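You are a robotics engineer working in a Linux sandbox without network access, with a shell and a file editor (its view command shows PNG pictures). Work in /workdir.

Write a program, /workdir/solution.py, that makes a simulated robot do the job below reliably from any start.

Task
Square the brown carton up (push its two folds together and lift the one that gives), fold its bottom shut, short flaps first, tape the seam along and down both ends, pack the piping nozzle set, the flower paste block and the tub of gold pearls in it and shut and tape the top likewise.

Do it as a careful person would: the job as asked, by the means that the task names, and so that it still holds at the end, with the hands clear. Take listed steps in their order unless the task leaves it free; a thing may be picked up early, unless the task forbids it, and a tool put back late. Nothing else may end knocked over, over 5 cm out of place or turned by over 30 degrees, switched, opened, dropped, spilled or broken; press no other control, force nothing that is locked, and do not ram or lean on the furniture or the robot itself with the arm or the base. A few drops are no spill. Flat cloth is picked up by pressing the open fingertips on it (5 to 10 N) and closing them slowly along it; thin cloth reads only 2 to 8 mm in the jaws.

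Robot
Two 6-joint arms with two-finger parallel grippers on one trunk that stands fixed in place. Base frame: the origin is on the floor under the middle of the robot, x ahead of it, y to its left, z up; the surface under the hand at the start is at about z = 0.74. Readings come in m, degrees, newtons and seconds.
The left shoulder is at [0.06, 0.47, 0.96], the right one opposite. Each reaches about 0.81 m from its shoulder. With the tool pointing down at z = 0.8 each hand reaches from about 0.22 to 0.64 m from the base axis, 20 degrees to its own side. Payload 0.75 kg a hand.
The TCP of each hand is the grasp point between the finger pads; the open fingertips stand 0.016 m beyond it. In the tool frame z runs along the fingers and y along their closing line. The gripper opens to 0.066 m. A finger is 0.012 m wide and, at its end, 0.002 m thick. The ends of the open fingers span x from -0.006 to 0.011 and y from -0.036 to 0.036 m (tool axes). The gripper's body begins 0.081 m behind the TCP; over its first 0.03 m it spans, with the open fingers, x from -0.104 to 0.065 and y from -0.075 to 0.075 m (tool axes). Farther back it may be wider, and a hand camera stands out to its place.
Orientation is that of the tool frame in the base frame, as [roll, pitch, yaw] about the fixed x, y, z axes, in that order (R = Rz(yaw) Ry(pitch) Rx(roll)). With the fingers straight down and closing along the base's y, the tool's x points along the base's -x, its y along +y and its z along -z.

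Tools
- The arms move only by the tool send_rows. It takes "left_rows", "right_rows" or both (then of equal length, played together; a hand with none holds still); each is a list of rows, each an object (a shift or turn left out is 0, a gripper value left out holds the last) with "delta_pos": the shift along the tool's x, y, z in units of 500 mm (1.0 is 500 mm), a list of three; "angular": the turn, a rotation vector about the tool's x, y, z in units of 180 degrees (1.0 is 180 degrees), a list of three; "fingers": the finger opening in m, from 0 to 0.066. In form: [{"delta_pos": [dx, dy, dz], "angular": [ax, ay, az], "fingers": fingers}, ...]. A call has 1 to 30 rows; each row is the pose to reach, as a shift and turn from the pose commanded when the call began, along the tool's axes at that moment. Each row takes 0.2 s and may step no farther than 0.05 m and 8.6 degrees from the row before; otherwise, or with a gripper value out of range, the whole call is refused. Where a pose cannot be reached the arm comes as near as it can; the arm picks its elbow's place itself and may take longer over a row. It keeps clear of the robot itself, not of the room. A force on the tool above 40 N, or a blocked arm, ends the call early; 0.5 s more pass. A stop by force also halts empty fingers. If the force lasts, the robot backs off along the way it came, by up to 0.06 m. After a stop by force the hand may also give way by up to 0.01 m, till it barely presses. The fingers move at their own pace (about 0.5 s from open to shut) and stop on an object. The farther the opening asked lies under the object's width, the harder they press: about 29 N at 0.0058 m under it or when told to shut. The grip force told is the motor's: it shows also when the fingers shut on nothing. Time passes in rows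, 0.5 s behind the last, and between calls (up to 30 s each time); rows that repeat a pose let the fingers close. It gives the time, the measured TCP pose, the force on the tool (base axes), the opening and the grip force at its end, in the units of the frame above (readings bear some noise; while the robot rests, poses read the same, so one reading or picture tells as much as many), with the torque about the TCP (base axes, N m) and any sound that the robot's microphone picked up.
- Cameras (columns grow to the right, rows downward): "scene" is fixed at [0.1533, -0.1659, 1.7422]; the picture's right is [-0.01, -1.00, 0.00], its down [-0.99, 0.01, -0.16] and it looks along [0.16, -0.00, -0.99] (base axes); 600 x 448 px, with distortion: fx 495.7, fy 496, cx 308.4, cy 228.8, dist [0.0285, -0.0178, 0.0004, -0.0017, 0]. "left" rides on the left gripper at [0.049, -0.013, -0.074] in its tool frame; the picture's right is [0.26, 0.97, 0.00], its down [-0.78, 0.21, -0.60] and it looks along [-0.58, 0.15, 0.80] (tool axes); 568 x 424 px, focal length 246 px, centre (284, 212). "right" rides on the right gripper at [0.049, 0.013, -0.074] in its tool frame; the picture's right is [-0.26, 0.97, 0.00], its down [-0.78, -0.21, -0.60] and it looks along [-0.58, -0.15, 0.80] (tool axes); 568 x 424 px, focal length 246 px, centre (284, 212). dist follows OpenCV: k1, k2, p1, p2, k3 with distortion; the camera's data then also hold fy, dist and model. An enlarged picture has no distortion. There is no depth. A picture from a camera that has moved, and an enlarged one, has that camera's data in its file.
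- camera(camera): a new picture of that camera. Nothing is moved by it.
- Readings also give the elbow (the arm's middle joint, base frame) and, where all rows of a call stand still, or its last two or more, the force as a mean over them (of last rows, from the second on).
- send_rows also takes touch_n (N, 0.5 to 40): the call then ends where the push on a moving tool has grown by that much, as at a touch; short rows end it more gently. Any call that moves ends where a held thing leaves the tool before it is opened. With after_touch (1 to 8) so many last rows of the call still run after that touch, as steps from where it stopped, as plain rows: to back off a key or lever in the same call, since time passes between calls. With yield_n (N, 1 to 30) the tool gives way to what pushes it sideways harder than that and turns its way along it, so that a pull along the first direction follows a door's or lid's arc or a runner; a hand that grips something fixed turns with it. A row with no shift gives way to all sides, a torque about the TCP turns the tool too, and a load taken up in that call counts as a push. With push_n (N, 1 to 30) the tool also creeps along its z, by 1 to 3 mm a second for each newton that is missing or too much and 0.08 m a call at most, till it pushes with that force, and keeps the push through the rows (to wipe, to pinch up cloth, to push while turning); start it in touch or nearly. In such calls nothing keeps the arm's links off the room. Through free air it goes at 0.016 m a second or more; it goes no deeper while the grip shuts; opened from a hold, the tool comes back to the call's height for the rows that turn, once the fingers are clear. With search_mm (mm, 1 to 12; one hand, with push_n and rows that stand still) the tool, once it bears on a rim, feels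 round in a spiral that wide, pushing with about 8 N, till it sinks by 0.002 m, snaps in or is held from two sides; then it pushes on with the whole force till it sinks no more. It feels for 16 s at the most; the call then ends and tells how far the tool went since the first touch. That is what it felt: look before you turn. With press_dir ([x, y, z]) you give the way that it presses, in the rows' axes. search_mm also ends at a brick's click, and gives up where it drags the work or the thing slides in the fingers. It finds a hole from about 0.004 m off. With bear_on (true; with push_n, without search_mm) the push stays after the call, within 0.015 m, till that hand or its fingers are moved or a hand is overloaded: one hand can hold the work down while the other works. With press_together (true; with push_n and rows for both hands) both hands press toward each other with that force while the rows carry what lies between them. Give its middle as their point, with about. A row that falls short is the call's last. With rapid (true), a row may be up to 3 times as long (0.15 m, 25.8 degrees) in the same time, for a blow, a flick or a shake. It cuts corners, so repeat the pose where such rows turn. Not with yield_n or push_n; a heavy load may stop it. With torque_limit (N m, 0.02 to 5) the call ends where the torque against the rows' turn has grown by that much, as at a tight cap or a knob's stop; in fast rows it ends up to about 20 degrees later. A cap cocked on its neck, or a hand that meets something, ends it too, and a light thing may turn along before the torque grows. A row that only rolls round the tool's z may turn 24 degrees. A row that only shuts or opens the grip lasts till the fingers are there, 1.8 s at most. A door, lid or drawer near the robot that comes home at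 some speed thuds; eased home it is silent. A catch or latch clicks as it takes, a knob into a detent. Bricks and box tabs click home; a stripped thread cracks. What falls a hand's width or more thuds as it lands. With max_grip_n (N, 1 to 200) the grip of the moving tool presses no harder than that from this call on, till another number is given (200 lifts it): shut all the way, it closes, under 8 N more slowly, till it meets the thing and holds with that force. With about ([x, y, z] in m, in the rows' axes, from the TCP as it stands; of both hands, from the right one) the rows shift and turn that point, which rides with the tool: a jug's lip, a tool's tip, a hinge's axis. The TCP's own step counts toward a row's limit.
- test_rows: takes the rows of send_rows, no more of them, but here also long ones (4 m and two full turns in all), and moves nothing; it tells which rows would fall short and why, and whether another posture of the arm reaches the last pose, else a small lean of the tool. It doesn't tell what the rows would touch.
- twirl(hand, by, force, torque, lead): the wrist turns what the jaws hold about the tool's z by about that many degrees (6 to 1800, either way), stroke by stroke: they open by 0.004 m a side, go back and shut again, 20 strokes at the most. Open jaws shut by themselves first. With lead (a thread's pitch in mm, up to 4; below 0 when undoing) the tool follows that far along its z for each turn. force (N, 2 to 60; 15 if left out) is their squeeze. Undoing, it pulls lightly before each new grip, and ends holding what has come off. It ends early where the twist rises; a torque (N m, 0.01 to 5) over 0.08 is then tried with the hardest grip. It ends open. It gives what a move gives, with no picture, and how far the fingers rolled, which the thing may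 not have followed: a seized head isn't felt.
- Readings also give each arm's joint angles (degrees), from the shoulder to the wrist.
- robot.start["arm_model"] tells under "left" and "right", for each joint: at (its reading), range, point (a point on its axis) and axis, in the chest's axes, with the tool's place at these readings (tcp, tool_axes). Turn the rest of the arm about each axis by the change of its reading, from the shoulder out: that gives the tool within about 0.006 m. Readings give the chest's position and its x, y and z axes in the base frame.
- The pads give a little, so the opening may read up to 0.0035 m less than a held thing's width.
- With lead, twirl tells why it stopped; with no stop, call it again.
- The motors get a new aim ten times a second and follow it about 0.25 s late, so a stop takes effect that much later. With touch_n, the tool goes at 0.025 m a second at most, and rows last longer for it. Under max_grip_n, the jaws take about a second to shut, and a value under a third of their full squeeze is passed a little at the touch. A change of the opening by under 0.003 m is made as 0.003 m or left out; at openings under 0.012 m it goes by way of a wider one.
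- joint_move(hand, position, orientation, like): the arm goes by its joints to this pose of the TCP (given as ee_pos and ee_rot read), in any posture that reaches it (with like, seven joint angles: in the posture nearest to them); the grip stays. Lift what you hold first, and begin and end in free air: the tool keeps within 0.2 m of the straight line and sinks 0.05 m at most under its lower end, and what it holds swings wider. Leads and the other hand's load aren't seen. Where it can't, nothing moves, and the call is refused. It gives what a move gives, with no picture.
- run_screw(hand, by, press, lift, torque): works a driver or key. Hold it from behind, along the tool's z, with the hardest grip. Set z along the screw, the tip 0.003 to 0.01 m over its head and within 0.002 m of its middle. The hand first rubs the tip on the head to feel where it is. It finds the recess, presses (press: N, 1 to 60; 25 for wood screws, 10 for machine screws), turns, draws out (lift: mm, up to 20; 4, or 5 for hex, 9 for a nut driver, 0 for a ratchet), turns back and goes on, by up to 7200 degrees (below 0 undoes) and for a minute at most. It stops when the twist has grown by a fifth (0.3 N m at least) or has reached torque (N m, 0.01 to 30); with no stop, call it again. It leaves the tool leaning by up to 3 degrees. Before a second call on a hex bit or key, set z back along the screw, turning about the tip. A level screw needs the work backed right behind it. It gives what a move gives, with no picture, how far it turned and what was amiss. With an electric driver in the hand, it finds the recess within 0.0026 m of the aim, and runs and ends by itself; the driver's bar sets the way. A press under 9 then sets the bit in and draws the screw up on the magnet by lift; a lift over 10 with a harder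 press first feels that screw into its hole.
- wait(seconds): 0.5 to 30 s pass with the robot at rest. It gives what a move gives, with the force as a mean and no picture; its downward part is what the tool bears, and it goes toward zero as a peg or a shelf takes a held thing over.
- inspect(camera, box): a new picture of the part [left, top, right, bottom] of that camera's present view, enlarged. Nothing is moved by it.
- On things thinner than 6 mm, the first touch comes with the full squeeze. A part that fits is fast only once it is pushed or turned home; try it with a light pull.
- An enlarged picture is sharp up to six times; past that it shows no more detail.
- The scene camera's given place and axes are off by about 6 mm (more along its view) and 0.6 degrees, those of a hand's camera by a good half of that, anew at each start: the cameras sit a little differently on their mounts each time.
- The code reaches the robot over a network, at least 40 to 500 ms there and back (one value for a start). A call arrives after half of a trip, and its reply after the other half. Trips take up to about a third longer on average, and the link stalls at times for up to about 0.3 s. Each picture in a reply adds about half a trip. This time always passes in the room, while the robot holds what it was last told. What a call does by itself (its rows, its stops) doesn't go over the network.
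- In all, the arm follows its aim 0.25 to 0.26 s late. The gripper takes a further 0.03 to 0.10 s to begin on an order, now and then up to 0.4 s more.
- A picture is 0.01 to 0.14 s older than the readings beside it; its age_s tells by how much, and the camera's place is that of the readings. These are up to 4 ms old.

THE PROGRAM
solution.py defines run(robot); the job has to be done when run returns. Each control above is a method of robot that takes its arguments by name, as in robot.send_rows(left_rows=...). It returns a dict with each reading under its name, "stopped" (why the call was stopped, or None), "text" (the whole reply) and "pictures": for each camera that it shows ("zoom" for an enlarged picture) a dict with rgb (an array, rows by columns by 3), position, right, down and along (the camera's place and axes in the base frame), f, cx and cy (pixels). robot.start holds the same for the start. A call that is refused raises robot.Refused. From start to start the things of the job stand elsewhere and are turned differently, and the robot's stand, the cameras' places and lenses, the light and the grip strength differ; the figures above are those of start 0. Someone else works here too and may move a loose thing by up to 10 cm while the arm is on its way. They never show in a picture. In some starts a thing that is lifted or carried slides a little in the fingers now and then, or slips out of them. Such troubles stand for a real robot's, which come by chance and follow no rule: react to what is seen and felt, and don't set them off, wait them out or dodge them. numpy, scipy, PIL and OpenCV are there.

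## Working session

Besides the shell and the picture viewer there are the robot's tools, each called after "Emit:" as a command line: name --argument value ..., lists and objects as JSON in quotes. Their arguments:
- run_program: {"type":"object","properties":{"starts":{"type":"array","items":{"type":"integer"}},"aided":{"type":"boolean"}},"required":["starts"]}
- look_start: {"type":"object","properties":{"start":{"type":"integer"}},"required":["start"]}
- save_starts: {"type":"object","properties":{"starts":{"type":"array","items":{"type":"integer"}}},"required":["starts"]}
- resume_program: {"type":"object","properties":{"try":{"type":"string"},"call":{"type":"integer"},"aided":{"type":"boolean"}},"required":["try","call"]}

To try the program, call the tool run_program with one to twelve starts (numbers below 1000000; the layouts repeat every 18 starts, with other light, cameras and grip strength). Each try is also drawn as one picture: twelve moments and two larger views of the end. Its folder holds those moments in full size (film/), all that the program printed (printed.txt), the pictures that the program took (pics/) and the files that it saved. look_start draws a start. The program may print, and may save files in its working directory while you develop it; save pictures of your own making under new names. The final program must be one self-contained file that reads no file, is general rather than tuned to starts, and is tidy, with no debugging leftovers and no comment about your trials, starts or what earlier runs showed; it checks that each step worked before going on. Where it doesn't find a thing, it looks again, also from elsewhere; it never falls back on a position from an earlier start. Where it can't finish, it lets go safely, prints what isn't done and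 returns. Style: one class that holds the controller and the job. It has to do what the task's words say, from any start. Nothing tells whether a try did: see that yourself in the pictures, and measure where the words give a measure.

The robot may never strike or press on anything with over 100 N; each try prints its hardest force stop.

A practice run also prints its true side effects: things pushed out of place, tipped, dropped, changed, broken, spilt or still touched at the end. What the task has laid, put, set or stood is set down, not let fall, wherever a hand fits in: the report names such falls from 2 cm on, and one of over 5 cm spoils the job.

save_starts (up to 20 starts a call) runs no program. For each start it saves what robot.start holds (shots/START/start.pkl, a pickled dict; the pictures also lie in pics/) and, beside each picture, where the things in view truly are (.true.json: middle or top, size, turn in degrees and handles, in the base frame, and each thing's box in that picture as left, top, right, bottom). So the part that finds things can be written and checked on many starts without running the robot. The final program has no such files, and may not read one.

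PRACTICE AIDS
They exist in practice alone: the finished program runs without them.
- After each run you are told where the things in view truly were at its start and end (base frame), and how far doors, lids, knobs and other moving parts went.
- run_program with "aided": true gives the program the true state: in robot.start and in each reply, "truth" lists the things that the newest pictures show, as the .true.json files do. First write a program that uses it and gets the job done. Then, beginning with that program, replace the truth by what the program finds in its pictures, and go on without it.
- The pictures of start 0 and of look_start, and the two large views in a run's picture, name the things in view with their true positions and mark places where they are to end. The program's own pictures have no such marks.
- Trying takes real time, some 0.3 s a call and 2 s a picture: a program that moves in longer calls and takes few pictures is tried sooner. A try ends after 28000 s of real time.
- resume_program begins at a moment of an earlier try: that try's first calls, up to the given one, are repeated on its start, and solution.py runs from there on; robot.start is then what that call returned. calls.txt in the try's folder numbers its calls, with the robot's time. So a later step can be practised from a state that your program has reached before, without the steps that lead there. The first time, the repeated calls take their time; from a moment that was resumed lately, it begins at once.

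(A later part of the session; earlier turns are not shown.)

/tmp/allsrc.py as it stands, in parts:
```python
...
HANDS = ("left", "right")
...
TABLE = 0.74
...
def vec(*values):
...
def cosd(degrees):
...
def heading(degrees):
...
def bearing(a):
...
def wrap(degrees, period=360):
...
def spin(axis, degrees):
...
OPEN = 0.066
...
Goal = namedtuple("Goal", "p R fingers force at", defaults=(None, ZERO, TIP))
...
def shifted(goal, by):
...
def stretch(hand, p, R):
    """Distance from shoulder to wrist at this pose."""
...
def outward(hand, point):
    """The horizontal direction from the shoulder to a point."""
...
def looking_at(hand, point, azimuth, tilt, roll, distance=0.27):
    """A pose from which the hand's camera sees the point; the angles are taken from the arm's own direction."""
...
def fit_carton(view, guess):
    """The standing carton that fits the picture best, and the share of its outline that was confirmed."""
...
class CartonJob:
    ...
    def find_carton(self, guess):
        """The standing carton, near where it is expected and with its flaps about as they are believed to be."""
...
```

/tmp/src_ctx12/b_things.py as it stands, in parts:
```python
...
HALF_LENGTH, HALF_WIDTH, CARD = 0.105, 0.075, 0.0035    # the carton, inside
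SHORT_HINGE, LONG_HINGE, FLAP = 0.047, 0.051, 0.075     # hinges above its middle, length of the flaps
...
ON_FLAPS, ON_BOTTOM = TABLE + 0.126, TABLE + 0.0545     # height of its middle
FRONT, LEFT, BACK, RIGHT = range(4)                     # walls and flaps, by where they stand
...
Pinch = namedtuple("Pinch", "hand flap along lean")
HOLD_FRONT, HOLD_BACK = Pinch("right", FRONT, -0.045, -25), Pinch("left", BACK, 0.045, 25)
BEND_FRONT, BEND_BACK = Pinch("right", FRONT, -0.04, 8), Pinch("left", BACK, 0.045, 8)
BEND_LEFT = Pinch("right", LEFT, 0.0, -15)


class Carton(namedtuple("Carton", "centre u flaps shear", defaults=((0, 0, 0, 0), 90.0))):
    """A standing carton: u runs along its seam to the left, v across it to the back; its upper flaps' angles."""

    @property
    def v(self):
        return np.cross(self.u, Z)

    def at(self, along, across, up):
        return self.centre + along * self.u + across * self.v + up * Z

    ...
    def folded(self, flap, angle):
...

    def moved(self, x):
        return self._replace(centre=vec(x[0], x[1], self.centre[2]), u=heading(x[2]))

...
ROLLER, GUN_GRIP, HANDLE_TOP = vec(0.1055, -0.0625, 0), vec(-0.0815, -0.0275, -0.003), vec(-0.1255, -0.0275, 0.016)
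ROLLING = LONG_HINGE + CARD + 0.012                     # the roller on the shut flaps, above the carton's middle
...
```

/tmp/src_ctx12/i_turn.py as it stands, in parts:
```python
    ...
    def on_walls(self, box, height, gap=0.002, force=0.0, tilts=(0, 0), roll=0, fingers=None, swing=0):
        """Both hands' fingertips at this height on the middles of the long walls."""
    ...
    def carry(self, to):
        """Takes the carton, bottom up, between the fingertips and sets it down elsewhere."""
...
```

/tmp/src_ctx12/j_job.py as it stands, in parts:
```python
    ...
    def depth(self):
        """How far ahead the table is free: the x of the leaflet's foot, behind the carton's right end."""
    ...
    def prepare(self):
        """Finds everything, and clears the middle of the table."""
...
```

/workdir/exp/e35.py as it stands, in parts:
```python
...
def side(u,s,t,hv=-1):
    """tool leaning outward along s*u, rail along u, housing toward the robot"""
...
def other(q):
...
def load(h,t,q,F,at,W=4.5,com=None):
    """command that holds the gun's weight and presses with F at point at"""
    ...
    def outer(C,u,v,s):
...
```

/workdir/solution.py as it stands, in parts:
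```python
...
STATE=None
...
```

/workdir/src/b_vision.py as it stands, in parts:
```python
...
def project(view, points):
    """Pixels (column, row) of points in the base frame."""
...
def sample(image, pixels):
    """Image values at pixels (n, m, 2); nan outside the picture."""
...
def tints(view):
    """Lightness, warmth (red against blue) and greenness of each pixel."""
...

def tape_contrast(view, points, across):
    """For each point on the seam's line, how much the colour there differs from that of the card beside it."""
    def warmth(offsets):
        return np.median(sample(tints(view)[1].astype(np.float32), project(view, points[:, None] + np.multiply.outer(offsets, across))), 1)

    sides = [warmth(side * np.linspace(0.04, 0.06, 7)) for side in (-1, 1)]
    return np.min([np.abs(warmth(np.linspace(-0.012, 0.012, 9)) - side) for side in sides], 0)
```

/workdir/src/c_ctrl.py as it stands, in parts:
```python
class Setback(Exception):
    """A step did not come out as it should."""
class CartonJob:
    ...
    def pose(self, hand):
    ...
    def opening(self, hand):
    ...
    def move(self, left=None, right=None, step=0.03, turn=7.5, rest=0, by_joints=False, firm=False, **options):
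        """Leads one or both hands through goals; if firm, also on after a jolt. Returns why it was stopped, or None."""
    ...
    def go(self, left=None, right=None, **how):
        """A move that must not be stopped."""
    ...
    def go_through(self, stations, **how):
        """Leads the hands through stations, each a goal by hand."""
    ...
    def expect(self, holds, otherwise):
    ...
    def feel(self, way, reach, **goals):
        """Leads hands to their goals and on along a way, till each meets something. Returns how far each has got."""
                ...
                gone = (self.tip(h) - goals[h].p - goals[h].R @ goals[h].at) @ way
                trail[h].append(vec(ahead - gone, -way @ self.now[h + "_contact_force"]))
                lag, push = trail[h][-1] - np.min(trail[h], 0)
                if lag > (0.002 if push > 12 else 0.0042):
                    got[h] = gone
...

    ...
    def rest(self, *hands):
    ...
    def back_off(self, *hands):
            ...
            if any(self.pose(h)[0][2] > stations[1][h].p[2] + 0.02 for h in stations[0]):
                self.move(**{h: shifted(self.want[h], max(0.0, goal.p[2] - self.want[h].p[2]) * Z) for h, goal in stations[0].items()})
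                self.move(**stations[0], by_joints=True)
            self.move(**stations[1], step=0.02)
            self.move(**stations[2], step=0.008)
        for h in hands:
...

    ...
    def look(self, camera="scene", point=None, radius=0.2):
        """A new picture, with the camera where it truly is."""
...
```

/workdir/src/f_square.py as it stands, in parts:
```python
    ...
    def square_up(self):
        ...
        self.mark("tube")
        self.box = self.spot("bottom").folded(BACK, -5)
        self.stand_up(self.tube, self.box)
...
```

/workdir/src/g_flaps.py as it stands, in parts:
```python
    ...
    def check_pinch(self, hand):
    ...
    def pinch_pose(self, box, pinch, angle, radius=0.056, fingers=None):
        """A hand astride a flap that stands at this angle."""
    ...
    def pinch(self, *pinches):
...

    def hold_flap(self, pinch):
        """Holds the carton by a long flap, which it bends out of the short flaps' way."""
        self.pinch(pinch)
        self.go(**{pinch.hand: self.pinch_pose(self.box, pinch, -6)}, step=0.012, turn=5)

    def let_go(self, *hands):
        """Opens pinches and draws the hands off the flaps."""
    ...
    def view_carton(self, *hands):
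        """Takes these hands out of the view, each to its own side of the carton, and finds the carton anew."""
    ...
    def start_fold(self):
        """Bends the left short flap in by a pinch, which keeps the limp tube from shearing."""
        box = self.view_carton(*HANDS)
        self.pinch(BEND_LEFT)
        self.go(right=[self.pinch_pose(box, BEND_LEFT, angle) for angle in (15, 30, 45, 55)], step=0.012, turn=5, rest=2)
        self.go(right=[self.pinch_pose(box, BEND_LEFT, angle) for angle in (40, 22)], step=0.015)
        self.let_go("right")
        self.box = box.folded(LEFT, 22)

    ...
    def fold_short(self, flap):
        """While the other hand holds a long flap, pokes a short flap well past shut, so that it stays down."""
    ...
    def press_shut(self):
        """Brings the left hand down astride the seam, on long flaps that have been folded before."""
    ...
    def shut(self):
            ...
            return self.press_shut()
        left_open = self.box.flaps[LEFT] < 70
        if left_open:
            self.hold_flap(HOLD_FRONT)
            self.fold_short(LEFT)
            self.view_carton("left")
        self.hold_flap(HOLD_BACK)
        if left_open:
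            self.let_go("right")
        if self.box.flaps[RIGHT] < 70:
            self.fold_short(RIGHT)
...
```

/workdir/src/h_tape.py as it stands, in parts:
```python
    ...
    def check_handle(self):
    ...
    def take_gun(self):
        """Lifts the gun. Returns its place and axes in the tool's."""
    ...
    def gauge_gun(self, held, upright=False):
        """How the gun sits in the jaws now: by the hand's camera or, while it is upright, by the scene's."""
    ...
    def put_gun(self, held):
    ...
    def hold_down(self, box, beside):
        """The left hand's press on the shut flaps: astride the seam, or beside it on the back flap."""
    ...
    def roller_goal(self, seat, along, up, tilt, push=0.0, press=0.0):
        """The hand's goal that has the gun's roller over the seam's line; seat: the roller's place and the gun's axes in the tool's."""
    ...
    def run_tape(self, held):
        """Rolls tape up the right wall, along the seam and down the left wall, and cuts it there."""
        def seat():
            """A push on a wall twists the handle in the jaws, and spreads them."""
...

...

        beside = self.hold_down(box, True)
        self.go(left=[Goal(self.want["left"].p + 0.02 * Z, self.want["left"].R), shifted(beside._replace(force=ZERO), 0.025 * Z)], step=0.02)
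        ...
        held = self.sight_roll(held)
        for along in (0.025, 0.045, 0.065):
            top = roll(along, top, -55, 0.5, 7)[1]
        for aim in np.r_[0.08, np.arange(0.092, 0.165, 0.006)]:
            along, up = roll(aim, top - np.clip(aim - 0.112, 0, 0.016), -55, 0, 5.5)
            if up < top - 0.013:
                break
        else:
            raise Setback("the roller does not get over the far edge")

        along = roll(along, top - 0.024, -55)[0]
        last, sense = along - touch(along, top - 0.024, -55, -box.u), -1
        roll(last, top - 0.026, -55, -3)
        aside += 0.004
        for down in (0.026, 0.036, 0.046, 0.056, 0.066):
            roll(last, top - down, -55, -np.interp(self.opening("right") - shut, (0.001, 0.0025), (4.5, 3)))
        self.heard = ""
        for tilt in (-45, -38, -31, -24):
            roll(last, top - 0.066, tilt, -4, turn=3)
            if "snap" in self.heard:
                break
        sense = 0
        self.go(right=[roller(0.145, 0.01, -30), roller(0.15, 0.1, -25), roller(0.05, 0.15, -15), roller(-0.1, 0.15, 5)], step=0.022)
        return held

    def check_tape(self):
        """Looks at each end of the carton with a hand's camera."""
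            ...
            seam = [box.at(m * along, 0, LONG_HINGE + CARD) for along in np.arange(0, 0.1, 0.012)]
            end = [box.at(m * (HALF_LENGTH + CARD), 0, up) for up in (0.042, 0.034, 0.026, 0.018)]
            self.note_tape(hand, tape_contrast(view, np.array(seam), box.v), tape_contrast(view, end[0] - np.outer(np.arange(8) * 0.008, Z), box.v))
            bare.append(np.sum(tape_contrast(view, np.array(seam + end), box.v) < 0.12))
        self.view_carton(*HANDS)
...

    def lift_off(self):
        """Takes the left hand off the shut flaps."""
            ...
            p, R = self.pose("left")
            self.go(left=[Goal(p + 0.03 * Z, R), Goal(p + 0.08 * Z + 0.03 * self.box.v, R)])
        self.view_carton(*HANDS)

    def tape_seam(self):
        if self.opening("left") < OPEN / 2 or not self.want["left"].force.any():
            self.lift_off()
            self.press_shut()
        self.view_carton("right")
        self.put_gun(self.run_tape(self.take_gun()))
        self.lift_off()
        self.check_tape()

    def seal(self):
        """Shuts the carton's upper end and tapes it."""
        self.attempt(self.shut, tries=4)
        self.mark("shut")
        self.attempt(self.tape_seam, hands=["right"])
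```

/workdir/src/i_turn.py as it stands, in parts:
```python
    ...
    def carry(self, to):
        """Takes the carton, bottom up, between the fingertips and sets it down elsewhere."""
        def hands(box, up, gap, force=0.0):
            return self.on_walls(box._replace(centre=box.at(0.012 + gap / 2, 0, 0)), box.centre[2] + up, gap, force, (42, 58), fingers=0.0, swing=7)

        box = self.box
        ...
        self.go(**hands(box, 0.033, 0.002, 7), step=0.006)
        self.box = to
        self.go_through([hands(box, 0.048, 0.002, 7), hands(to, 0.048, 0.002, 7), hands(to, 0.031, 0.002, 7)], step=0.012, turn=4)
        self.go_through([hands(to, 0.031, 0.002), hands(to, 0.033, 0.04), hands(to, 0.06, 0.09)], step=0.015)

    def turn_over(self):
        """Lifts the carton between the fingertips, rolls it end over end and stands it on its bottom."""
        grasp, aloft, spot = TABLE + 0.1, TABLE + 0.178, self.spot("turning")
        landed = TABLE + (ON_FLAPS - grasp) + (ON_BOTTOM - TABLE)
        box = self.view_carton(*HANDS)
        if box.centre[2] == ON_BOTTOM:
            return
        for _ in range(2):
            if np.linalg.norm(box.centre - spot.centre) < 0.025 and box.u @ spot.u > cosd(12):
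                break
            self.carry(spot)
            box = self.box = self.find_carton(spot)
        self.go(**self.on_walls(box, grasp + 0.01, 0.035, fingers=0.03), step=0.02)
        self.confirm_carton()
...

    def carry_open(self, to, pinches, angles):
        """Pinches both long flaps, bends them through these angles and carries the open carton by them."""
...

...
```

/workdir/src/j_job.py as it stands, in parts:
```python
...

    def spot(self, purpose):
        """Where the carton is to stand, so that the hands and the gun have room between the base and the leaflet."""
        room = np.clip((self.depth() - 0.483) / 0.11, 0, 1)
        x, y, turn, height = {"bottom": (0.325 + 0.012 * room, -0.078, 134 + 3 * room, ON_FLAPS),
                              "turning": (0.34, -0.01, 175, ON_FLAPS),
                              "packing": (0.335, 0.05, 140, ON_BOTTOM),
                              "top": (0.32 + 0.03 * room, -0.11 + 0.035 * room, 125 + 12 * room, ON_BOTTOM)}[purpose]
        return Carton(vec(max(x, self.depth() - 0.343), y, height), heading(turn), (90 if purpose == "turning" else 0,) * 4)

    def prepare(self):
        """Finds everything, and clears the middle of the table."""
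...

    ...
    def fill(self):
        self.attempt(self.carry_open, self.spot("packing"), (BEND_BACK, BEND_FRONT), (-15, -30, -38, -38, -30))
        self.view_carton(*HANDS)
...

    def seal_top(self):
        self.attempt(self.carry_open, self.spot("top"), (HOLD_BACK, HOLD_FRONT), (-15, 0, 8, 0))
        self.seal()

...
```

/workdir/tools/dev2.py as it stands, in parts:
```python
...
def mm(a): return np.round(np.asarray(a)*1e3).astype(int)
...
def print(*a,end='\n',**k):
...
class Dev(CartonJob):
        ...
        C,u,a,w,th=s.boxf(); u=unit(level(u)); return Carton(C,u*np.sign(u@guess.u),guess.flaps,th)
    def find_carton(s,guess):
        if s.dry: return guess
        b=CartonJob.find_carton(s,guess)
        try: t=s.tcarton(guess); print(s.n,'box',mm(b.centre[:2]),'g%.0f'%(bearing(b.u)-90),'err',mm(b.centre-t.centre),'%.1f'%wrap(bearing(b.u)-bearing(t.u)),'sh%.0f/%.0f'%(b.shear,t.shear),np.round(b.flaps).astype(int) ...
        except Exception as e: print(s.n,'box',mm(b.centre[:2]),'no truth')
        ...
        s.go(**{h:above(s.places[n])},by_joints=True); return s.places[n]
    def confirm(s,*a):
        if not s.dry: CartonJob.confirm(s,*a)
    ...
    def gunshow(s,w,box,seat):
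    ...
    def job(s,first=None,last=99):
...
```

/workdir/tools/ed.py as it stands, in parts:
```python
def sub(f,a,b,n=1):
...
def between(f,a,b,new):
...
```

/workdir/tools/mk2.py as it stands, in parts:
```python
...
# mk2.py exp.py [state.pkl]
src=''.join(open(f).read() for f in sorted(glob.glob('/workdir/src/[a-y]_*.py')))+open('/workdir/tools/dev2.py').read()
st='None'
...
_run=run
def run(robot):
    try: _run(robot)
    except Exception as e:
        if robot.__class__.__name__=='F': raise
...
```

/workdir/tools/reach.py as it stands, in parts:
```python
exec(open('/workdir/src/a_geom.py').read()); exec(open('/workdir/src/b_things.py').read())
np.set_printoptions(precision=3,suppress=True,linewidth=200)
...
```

```bash
cd /workdir && cp -r src /tmp/src_ctx13 && python3 - <<'E'
exec(open('/workdir/tools/ed.py').read())
sub('g_flaps.py','''    def hold_flap(self, pinch):
        """Holds the carton by a long flap, which it bends out of the short flaps' way."""
        self.pinch(pinch)
        self.go(**{pinch.hand: self.pinch_pose(self.box, pinch, -6)}, step=0.012, turn=5)

''','')
sub('g_flaps.py','''        left_open = self.box.flaps[LEFT] < 70
        if left_open:
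            self.hold_flap(HOLD_FRONT)
            self.fold_short(LEFT)
            self.view_carton("left")
        self.hold_flap(HOLD_BACK)
        if left_open:
            self.let_go("right")
''','''        if self.box.flaps[LEFT] < 70:
            if not self.box.near(self.spot("folding"), 0.035, 14):
                self.carry_open(self.spot("folding"), HOLDS, (0,))
                self.view_carton(*HANDS)
            self.pinch(HOLD_FRONT)
            self.fold_short(LEFT)
            self.view_carton("left")
            self.pinch(HOLD_BACK)
        else:
            self.pinch(*HOLDS)
        self.carry_pinched(self.spot("closing"), HOLDS, (0,))
        self.let_go("right")
''')
sub('b_things.py','''BEND_FRONT, BEND_BACK = Pinch("right", FRONT, -0.04, 8), Pinch("left", BACK, 0.045, 8)
''','''HOLDS, BENDS = (HOLD_FRONT, HOLD_BACK), (Pinch("right", FRONT, -0.04, 8), Pinch("left", BACK, 0.045, 8))
''')
sub('b_things.py','''    def moved(self, x):''','''    def near(self, other, distance, degrees):
        return np.linalg.norm(self.centre - other.centre) < distance and self.u @ other.u > cosd(degrees)

    def moved(self, x):''')
between('i_turn.py','    def carry_open(','\x00','') if False else None
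s=open('src/i_turn.py').read()
s=s[:s.index('    def carry_open(')]+'''    def carry_pinched(self, to, pinches, angles):
        """Bends the pinched long flaps through these angles and carries the open carton by them."""
        def hands(box, angle, up=0.0):
            return {pinch.hand: shifted(self.pinch_pose(box, pinch, angle), up * Z) for pinch in pinches}

        box = self.box
        self.go_through([hands(box, angle) for angle in angles], step=0.012, turn=5)
        self.box = to._replace(flaps=box.flaps).folded(FRONT, 0.45 * angles[-1]).folded(BACK, 0.45 * angles[-1])
        self.go_through([hands(box, angles[-1], 0.014), hands(to, angles[-1], 0.014), hands(to, angles[-1])], step=0.014, turn=4)
        for h in HANDS:
            self.check_pinch(h)

    def carry_open(self, to, pinches, angles):
        self.view_carton(*HANDS)
        self.pinch(*pinches)
        self.carry_pinched(to, pinches, angles)
        self.let_go(*HANDS)
'''
open('src/i_turn.py','w').write(s)
sub('i_turn.py','''        """Takes the carton, bottom up, between the fingertips and sets it down elsewhere."""
        def hands(box, up, gap, force=0.0):
            return self.on_walls(box._replace(centre=box.at(0.012 + gap / 2, 0, 0)), box.centre[2] + up, gap, force, (42, 58), fingers=0.0, swing=7)
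''','''        """Takes the shut carton between the fingertips and sets it down elsewhere."""
        def hands(box, up, gap, force=0.0):
            return self.on_walls(box._replace(centre=box.at(0.012 + gap / 2, 0, 0)), box.centre[2] + up, gap, force, (42, 58),
                                 fingers=0.0, swing=np.clip(159 - bearing(box.u) % 360, 7, 32))
''')
sub('i_turn.py','''        self.box = to
        self.go_through([hands(box, 0.048''','''        self.box = to._replace(flaps=box.flaps)
        self.go_through([hands(box, 0.048''')
sub('i_turn.py','''            if np.linalg.norm(box.centre - spot.centre) < 0.025 and box.u @ spot.u > cosd(12):
                break
            self.carry(spot)
            box = self.box = self.find_carton(spot)
''','''            if box.near(spot, 0.025, 12):
                break
            self.carry(spot)
            box = self.box = self.find_carton(self.box)
''')
between('j_job.py','    def spot(','    def prepare(','''    def spot(self, purpose):
        """Where the carton is to stand, so that the hands and the gun have room between the base and the leaflet."""
        upright = self.box is not None and self.box.centre[2] == ON_BOTTOM
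        cramped, roomy = SPOTS[purpose, upright]
        x, y, turn = cramped + np.subtract(roomy, cramped) * np.clip((self.depth() - 0.483) / 0.11, 0, 1)
        return Carton(vec(max(x, self.depth() - 0.343), y, ON_BOTTOM if upright else ON_FLAPS), heading(turn))

''')
sub('j_job.py','''(BEND_BACK, BEND_FRONT)''','BENDS')
sub('j_job.py','''self.spot("top"), (HOLD_BACK, HOLD_FRONT)''','self.spot("folding"), HOLDS')
sub('f_square.py','self.spot("bottom")','self.spot("folding")')
sub('b_things.py','''

class Carton(''','''
# Where the carton stands (x, y, bearing) on a cramped and on a roomy table, by purpose and by whether it is upright.
SPOTS = {("folding", False): ((0.325, -0.078, 134), (0.337, -0.078, 137)),
         ("closing", False): ((0.297, -0.15, 121), (0.325, -0.125, 127)),
         ("taping", False): ((0.32, -0.15, 134), (0.345, -0.135, 139)),
         ("turning", False): ((0.34, -0.01, 175), (0.34, -0.01, 175)),
         ("packing", True): ((0.335, 0.05, 140), (0.335, 0.05, 140)),
         ("folding", True): ((0.32, -0.11, 125), (0.35, -0.075, 137)),
         ("closing", True): ((0.297, -0.165, 119), (0.34, -0.15, 123)),
         ("taping", True): ((0.315, -0.16, 131), (0.355, -0.15, 135))}


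class Carton(''')
sub('i_turn.py','''        grasp, aloft, spot = TABLE + 0.1, TABLE + 0.178, self.spot("turning")
        landed = TABLE + (ON_FLAPS - grasp) + (ON_BOTTOM - TABLE)
        box = self.view_carton(*HANDS)
        if box.centre[2] == ON_BOTTOM:
            return
''','''        box = self.view_carton(*HANDS)
        if box.centre[2] == ON_BOTTOM:
            return
        grasp, aloft, spot = TABLE + 0.1, TABLE + 0.178, self.spot("turning")
        landed = TABLE + (ON_FLAPS - grasp) + (ON_BOTTOM - TABLE)
''')
# feel
sub('c_ctrl.py','''        trail[h].append(vec(ahead - gone, -way @ self.now[h + "_contact_force"]))
                lag, push = trail[h][-1] - np.min(trail[h], 0)
                if lag > (0.002 if push > 12 else 0.0042):''','''        trail[h].append(vec(ahead - gone, -way @ self.now[h + "_contact_force"], self.opening(h)))
                lag, push, spread = trail[h][-1] - np.min(trail[h], 0)
                if lag > (0.002 if push > 12 else 0.0042) or self.load[h][0] and spread > 0.0008:''')
# tape
between('h_tape.py','        def seat():','        beside = self.hold_down(box, True)','''        def spread():
            return np.clip(self.opening("right") - shut, 0, 0.003)

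        def seat():
            """A push on a wall twists the handle in the jaws, and spreads them."""
            R = held[1] @ spin(Z, sense * min(4500 * spread(), 10))
            return held[0] + held[1] @ GUN_GRIP + R @ (ROLLER - GUN_GRIP), R

        def eased(full, least):
            return np.interp(spread(), (0.0008, 0.0022), (full, least))

        def roller(*where):
            return shifted(self.roller_goal(seat(), *where), aside * box.v)

        def place():
            p, R = self.pose("right")
            return np.array([box.u, box.v, Z]) @ (p + R @ seat()[0] - box.centre)

        def roll(*where, step=0.007, turn=5):
            """Steers for the seam. Returns where the roller has got to, along it and above the carton's middle."""
            nonlocal aside
            self.go(right=roller(*where), step=step, turn=turn)
            aside = np.clip(aside - 0.3 * place()[1], -0.012, 0.012)
            self.gunshow(where, box, seat())
            return place()[::2]

        def touch(along, up, tilt, way):
            self.feel(way, 0.06, right=roller(along, up, tilt))
            return place()[::2]

        box, wall, top = self.box, HALF_LENGTH + CARD + 0.012, ROLLING
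        sense, shut, aside = 0, self.opening("right"), 0.0
        self.go(right=roller(-0.14, 0.085, 24), by_joints=True, turn=6, rest=1)
        self.check_handle()
        held = self.gauge_gun(self.gauge_gun(held), upright=True)
        shut = self.opening("right")
        lean = next((tilt for tilt in (30, 26, 22, 18) if stretch("right", *roller(-wall - 0.01, 0.065, tilt)[:2]) < 0.57), 15)
        self.go(right=[roller(-wall - 0.022, 0.04, lean - 2), roller(-wall - 0.02, 0.004, lean)], step=0.015)

        sense = 1
        first = touch(-wall - 0.016, 0.004, lean, box.u)[0]
        for push in (3, 4.5, 5.5):
            along, up = roll(first, 0.004, lean, push)
        climb = [along]
        for aim in np.arange(0.018, top + 0.04, 0.008):
            along, up = roll(first, aim, lean, 5.5 if up < top - 0.03 else 3.5)
            if along > np.median(climb) + 0.011:
                break
            climb.append(along)
        else:
            raise Setback("the roller does not get over the edge")
        sense = 0
        top = touch(first + 0.028, max(up, top + 0.008), lean - 2, -Z)[1]
        along, top = roll(first + 0.03, top, lean - 3, 0, 5)
        self.expect(top > LONG_HINGE - 0.004, "the roller slid off the edge")
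        along, top = roll(along + 0.004, top, lean - 6, 2, 8)
        along, top = roll(-0.04, top, 8, 1.5, 8)
        roll(-0.04, top, 8, 0, 8)

''')
between('h_tape.py','''        for along in (0.025, 0.045, 0.065):''','''        sense = 0
        self.go(right=[roller(0.145''','''        for along in (0.025, 0.045, 0.065):
            top = roll(along, top, -55, 0.5, eased(7, 5.5))[1]
        brim = top + 0.008 + 8 * spread()                   # the same height, once the handle has twisted back
        for aim in np.r_[0.08, np.arange(0.092, 0.165, 0.006)]:
            along, up = roll(aim, top - np.clip(aim - 0.112, 0, 0.016), -55, 0, 5.5)
            if up < top - 0.013:
                break
        else:
            raise Setback("the roller does not get over the far edge")

        along, sense = roll(along, brim - 0.03, -55)[0], -1
        last = touch(along, brim - 0.03, -55, -box.u)[0]
        roll(last, brim - 0.03, -55, -3)
        aside += 0.004
        for down in np.linspace(0.031, 0.076, 6):
            roll(last, brim - down, -55, -eased(4.5, 3))
        self.heard = ""
        for tilt in (-45, -38, -31, -24):
            roll(last, brim - down, tilt, -eased(4, 3), turn=3)
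            if "snap" in self.heard:
                break
''')
sub('h_tape.py','for up in (0.042, 0.034, 0.026, 0.018)]','for up in (0.043, 0.036, 0.029, 0.022)]')
sub('h_tape.py','box.v) < 0.12))','box.v) < 0.08))')
between('h_tape.py','    def tape_seam(','    def seal(','''    def tape_seam(self):
        pressing = self.opening("left") > OPEN / 2 and self.want["left"].force.any()
        if not (pressing and self.view_carton("right").near(self.spot("taping"), 0.05, 20)):
            self.lift_off()
            if not self.box.near(self.spot("taping"), 0.03, 12):
                self.carry(self.spot("taping"))
                self.view_carton(*HANDS)
            self.press_shut()
            self.view_carton("right")
        self.put_gun(self.run_tape(self.take_gun()))
        self.lift_off()
        self.check_tape()

''')
s=open('src/b_vision.py').read()
s=s[:s.index('def tape_contrast(')]+'''def tape_contrast(view, points, across):
    """For each point on the seam's line, how much redder it is there than on the card to either side."""
    def redness(offsets):
        return np.median(sample(red, project(view, points[:, None] + np.multiply.outer(offsets, across))), 1)

    _, warm, green = tints(view)
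    red = (0.65 * warm - 0.5 * green).astype(np.float32)
    return np.min([redness(np.linspace(-0.012, 0.012, 9)) - redness(side * np.linspace(0.04, 0.06, 7)) for side in (-1, 1)], 0)
'''
open('src/b_vision.py','w').write(s)
E
grep -n "BEND_\|spot(" src/*.py | cut -c1-140; python3 tools/mk2.py x/all.py; for n in 0 7 8 10; do python3 -W ignore tools/dry2.py start $n 2>&1 >/dev/null | cut -c1-170 | head -30; echo; done
```

```text
src/b_things.py:16:BEND_LEFT = Pinch("right", LEFT, 0.0, -15)
src/f_square.py:137:        self.box = self.spot("folding").folded(BACK, -5)
src/g_flaps.py:39:        self.pinch(BEND_LEFT)
src/g_flaps.py:40:        self.go(right=[self.pinch_pose(box, BEND_LEFT, angle) for angle in (15, 30, 45, 55)], step=0.012, turn=5, rest=2)
src/g_flaps.py:41:        self.go(right=[self.pinch_pose(box, BEND_LEFT, angle) for angle in (40, 22)], step=0.015)
src/g_flaps.py:127:            if not self.box.near(self.spot("folding"), 0.035, 14):
src/g_flaps.py:128:                self.carry_open(self.spot("folding"), HOLDS, (0,))
src/g_flaps.py:136:        self.carry_pinched(self.spot("closing"), HOLDS, (0,))
src/h_tape.py:231:        if not (pressing and self.view_carton("right").near(self.spot("taping"), 0.05, 20)):
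src/h_tape.py:233:            if not self.box.near(self.spot("taping"), 0.03, 12):
src/h_tape.py:234:                self.carry(self.spot("taping"))
src/i_turn.py:36:        grasp, aloft, spot = TABLE + 0.1, TABLE + 0.178, self.spot("turning")
src/j_job.py:9:    def spot(self, purpose):
src/j_job.py:35:        self.attempt(self.carry_open, self.spot("packing"), BENDS, (-15, -30, -38, -38, -30))
src/j_job.py:41:        self.attempt(self.carry_open, self.spot("folding"), HOLDS, (-15, 0, 8, 0))
>>> 51 ['square:1359'] {'l table': -6}
>>> 52 ['square:1362'] {'l table': -6}
>>> 53 ['square:1362'] {'l table': -6}
>>> 54 ['square:1362'] {'l table': -6}
>>> 55 ['square:1362'] {'l table': -6}
>>> 56 ['square:1362'] {'l table': -6}
>>> 57 ['square:1362'] {'l table': -6}
>>> 58 ['square:1362'] {'l table': -6}
>>> 69 ['stand_up:1398'] {'l plate': 10}
>>> 101 ['fold_short:1516'] {'arms': 20}
>>> 124 ['fold_short:1516'] {'arms': 16}
>>> 204 ['lift_off:1800'] {'l q3': 45}
>>> 295 ['fold_short:1516'] {'arms': 17}
>>> 318 ['fold_short:1516'] {'arms': 14}
>>> 399 ['lift_off:1800'] {'l q3': 37}
>>> 400 ['view_carton:1463'] {'l q3': 39}

>>> 45 ['square:1359'] {'l table': -5}
>>> 46 ['square:1362'] {'l table': -5}
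>>> 47 ['square:1362'] {'l table': -5}
>>> 48 ['square:1362'] {'l table': -5}
>>> 49 ['square:1362'] {'l table': -5}
>>> 50 ['square:1362'] {'l table': -5}
>>> 51 ['square:1362'] {'l table': -5}
>>> 52 ['square:1362'] {'l table': -5}
>>> 95 ['fold_short:1516'] {'arms': 20}
>>> 118 ['fold_short:1516'] {'arms': 16}
>>> 198 ['lift_off:1800'] {'l q3': 37}
>>> 199 ['view_carton:1463'] {'l q3': 39}
>>> 289 ['fold_short:1516'] {'arms': 17}
>>> 312 ['fold_short:1516'] {'arms': 13}
>>> 358 ['run_tape:1750'] {'l q3': 39}
>>> 359 ['run_tape:1751'] {'l q3': 41}
>>> 393 ['lift_off:1800'] {'l q3': 24}
>>> 394 ['view_carton:1463'] {'l q3': 26}

>>> 15 ['pick:1210'] {'l plate': 6}
>>> 16 ['grip:1001'] {'l plate': 6}
>>> 51 ['square:1359'] {'l table': -6}
>>> 52 ['square:1362'] {'l table': -6}
>>> 53 ['square:1362'] {'l table': -6}
>>> 54 ['square:1362'] {'l table': -6}
>>> 55 ['square:1362'] {'l table': -6}
>>> 56 ['square:1362'] {'l table': -6}
>>> 57 ['square:1362'] {'l table': -6}
>>> 58 ['square:1362'] {'l table': -6}
>>> 69 ['stand_up:1398'] {'l plate': 10}
>>> 101 ['fold_short:1516'] {'arms': 20}
>>> 124 ['fold_short:1516'] {'arms': 16}
>>> 202 ['lift_off:1800'] {'l q3': 36}
>>> 203 ['view_carton:1463'] {'l q3': 38}
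>>> 293 ['fold_short:1516'] {'arms': 17}
>>> 316 ['fold_short:1516'] {'arms': 14}
>>> 397 ['lift_off:1800'] {'l q3': 37}
>>> 398 ['view_carton:1463'] {'l q3': 39}

>>> 51 ['square:1359'] {'l table': -6}
>>> 52 ['square:1362'] {'l table': -6}
>>> 53 ['square:1362'] {'l table': -6}
>>> 54 ['square:1362'] {'l table': -6}
>>> 55 ['square:1362'] {'l table': -6}
>>> 56 ['square:1362'] {'l table': -6}
>>> 57 ['square:1362'] {'l table': -6}
>>> 58 ['square:1362'] {'l table': -6}
>>> 69 ['stand_up:1398'] {'l plate': 10}
>>> 101 ['fold_short:1516'] {'arms': 20}
>>> 124 ['fold_short:1516'] {'arms': 16}
>>> 293 ['fold_short:1516'] {'arms': 17}
>>> 316 ['fold_short:1516'] {'arms': 14}
>>> 397 ['lift_off:1800'] {'l q3': 36}
>>> 398 ['view_carton:1463'] {'l q3': 38}
```

```bash
cd /workdir && grep -n "STOP" runs/061_start*/out.txt | grep -o "start[0-9]*/out.txt:[0-9]*\|STOP.*" | paste -sd' ' | fold -w 220; grep -n "" runs/061_start14/out.txt | sed -n '/STOP/,$p' | cut -c1-250 | head -40
```

```text
start14/out.txt:40 STOP 259 row 4 (right hand): the force on the tool passed its limit  start14/out.txt:42 STOP 262 row 4 (right hand): the force on the tool passed its limit  start14/out.txt:57 STOP 323 row 3 (right han
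d): the force on the tool passed its limit  start16/out.txt:40 STOP 256 row 4 (right hand): the force on the tool passed its limit  start16/out.txt:42 STOP 259 row 4 (right hand): the force on the tool passed its limit  
start17/out.txt:8 STOP 43 row 5 (left hand): the held thing left the tool; the comman start2/out.txt:79 STOP 370 row 8 (left hand): the force on the tool passed its limit a start6/out.txt:103 STOP 516 row 3 (right hand):
 the force on the tool passed its limit 
40:  STOP 259 row 4 (right hand): the force on the tool passed its limit 
41:tape_seam: stopped in row 4 (right hand): the force on the tool passed its limit at 40 N (the readings are from after the stop)
42:tie r   STOP 262 row 4 (right hand): the force on the tool passed its limit 
43:!right hand out of reach, approached as far as the arm can: row 20 (row 20: joint 6 at its end (1 is at the sho !right hand out of reach, approached as far as the arm can: row 5 (row 5: the arm is stretched; short by 0.026  !right hand out of reac
44:275 hover tape [-85  43  81] 0.6
45:279 seek tape [-11  -1 -40] 1.5
46:281 hover tape [-9 -1 66] 1.4
47:284 hover tape [-11  -1  19] 1.4
48:289 seek tape [-11  -1 -40] 1.5
49:tape_seam: the tape gun's handle is not in the jaws
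50:299 box [324 -30] g73 err [-7  0  0] -0.4 sh92/92 [90 90 90 90] s1.00 BB87 FB89 LB90 RB90
51:301 hover tape [-10  -3 -81] 1.0
52:305 seek tape [-10  -1   0] 2.4
53:308 hover tape [-11   1  -1] 1.8
54:315 hover tape [-9 -2 -1] 2.1
55:321 held [1. 0. 0.] [ 6  2 -3] 2.1
56:322 held [ 0. -1.  0.] [-3  5  8] 2.0
57:  STOP 323 row 3 (right hand): the force on the tool passed its limit 
58:tape_seam: stopped in row 3 (right hand): the force on the tool passed its limit at 40 N (the readings are from after the stop)
59:FAIL Setback('stopped in row 3 (right hand): the force on the tool passed its limit at 40 N (the readings are from after the stop)') ['seal:1794', 'attempt:1061', 'tape_seam:1786', 'run_tape:1706', 'go:980']
```

```bash
cd /workdir && python3 - <<'E'
exec(open('/workdir/tools/ed.py').read())
sub('h_tape.py','Goal(p + 0.08 * Z + 0.03 * self.box.v, R)','Goal(p + 0.08 * Z + 0.04 * self.box.u, R)')
sub('c_ctrl.py','''                self.move(**{h: shifted(self.want[h], max(0.0, goal.p[2] - self.want[h].p[2]) * Z) for h, goal in stations[0].items()})
                self.move(**stations[0], by_joints=True)
            self.move(**stations[1], step=0.02)
''','''                self.move(**{h: shifted(self.want[h], max(0.0, goal.p[2] - self.want[h].p[2]) * Z - 0.04 * outward(h, self.want[h].p))
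                             for h, goal in stations[0].items()}, step=0.015, firm=True)
                self.move(**stations[0], by_joints=True, turn=5, firm=True)
            self.move(**stations[1], step=0.02)
''')
between('d_survey.py','    def find_carton(','    def confirm(','''    def sights(self, point, radius, hands):
        """Pictures of a place: the scene camera's and, for as long as more are asked for, those of these free hands."""
        yield self.look("scene", point, radius)
        for h in hands:
            before = self.want[h]
            self.go(**{h: looking_at(h, point + 0.15 * Z, 0, 10, 0, 0.2)}, by_joints=True, rest=1)
            view = self.look(h)
            self.go(**{h: before}, by_joints=True)
            yield view

    def find_carton(self, guess, hands=()):
        """The standing carton, near where it is expected and with its flaps about as they are believed to be."""
        for view in self.sights(guess.centre, 0.22, hands):
            box, self.share = fit_carton(view, guess)
            if self.share > 0.4:
                return box
        raise Setback("the carton is not seen")

''')
sub('g_flaps.py','self.box = self.find_carton(self.box)','self.box = self.find_carton(self.box, hands)')
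s=open('tools/dev2.py').read()
s=s.replace('''    def find_carton(s,guess):
        if s.dry: return guess
        b=CartonJob.find_carton(s,guess)
''','''    def side_look(s):
        s.view_carton(*HANDS)
        for k,v in enumerate(s.sights(s.box.centre,0.22,HANDS)):
            if not s.dry and k: b,q=fit_carton(v,s.box); print(s.n,'side',mm(b.centre-s.box.centre),'%.1f'%wrap(bearing(b.u)-bearing(s.box.u)),'%.2f'%q)
    def find_carton(s,guess,hands=()):
        if s.dry: return guess
        b=CartonJob.find_carton(s,guess,hands)
''')
open('tools/dev2.py','w').write(s)
open('x/all2.py','w').write('''def run(robot):
    b=Dev(robot,STATE); b.job(last=3); b.side_look(); b.job(); b.side_look(); b.rest(*HANDS)
''')
E
python3 tools/mk2.py x/all2.py; for n in 0 7 8 10; do python3 -W ignore tools/dry2.py start $n 2>&1 >/dev/null | grep -v "square:" | cut -c1-170 | head -30; echo; done
```

```text
>>> 69 ['stand_up:1410'] {'l plate': 10}
>>> 101 ['fold_short:1528'] {'arms': 20}
>>> 124 ['fold_short:1528'] {'arms': 16}
>>> 303 ['fold_short:1528'] {'arms': 17}
>>> 326 ['fold_short:1528'] {'arms': 14}

>>> 95 ['fold_short:1528'] {'arms': 20}
>>> 118 ['fold_short:1528'] {'arms': 16}
>>> 297 ['fold_short:1528'] {'arms': 17}
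>>> 320 ['fold_short:1528'] {'arms': 13}
>>> 366 ['run_tape:1762'] {'l q3': 39}
>>> 367 ['run_tape:1763'] {'l q3': 41}
>>> 401 ['lift_off:1812'] {'l q3': 39}

>>> 15 ['pick:1222'] {'l plate': 6}
>>> 16 ['grip:1001'] {'l plate': 6}
>>> 69 ['stand_up:1410'] {'l plate': 10}
>>> 101 ['fold_short:1528'] {'arms': 20}
>>> 124 ['fold_short:1528'] {'arms': 16}
>>> 301 ['fold_short:1528'] {'arms': 17}
>>> 324 ['fold_short:1528'] {'arms': 14}

>>> 69 ['stand_up:1410'] {'l plate': 10}
>>> 101 ['fold_short:1528'] {'arms': 20}
>>> 124 ['fold_short:1528'] {'arms': 16}
>>> 301 ['fold_short:1528'] {'arms': 17}
>>> 324 ['fold_short:1528'] {'arms': 14}
>>> 405 ['lift_off:1812'] {'l q3': 46}
```

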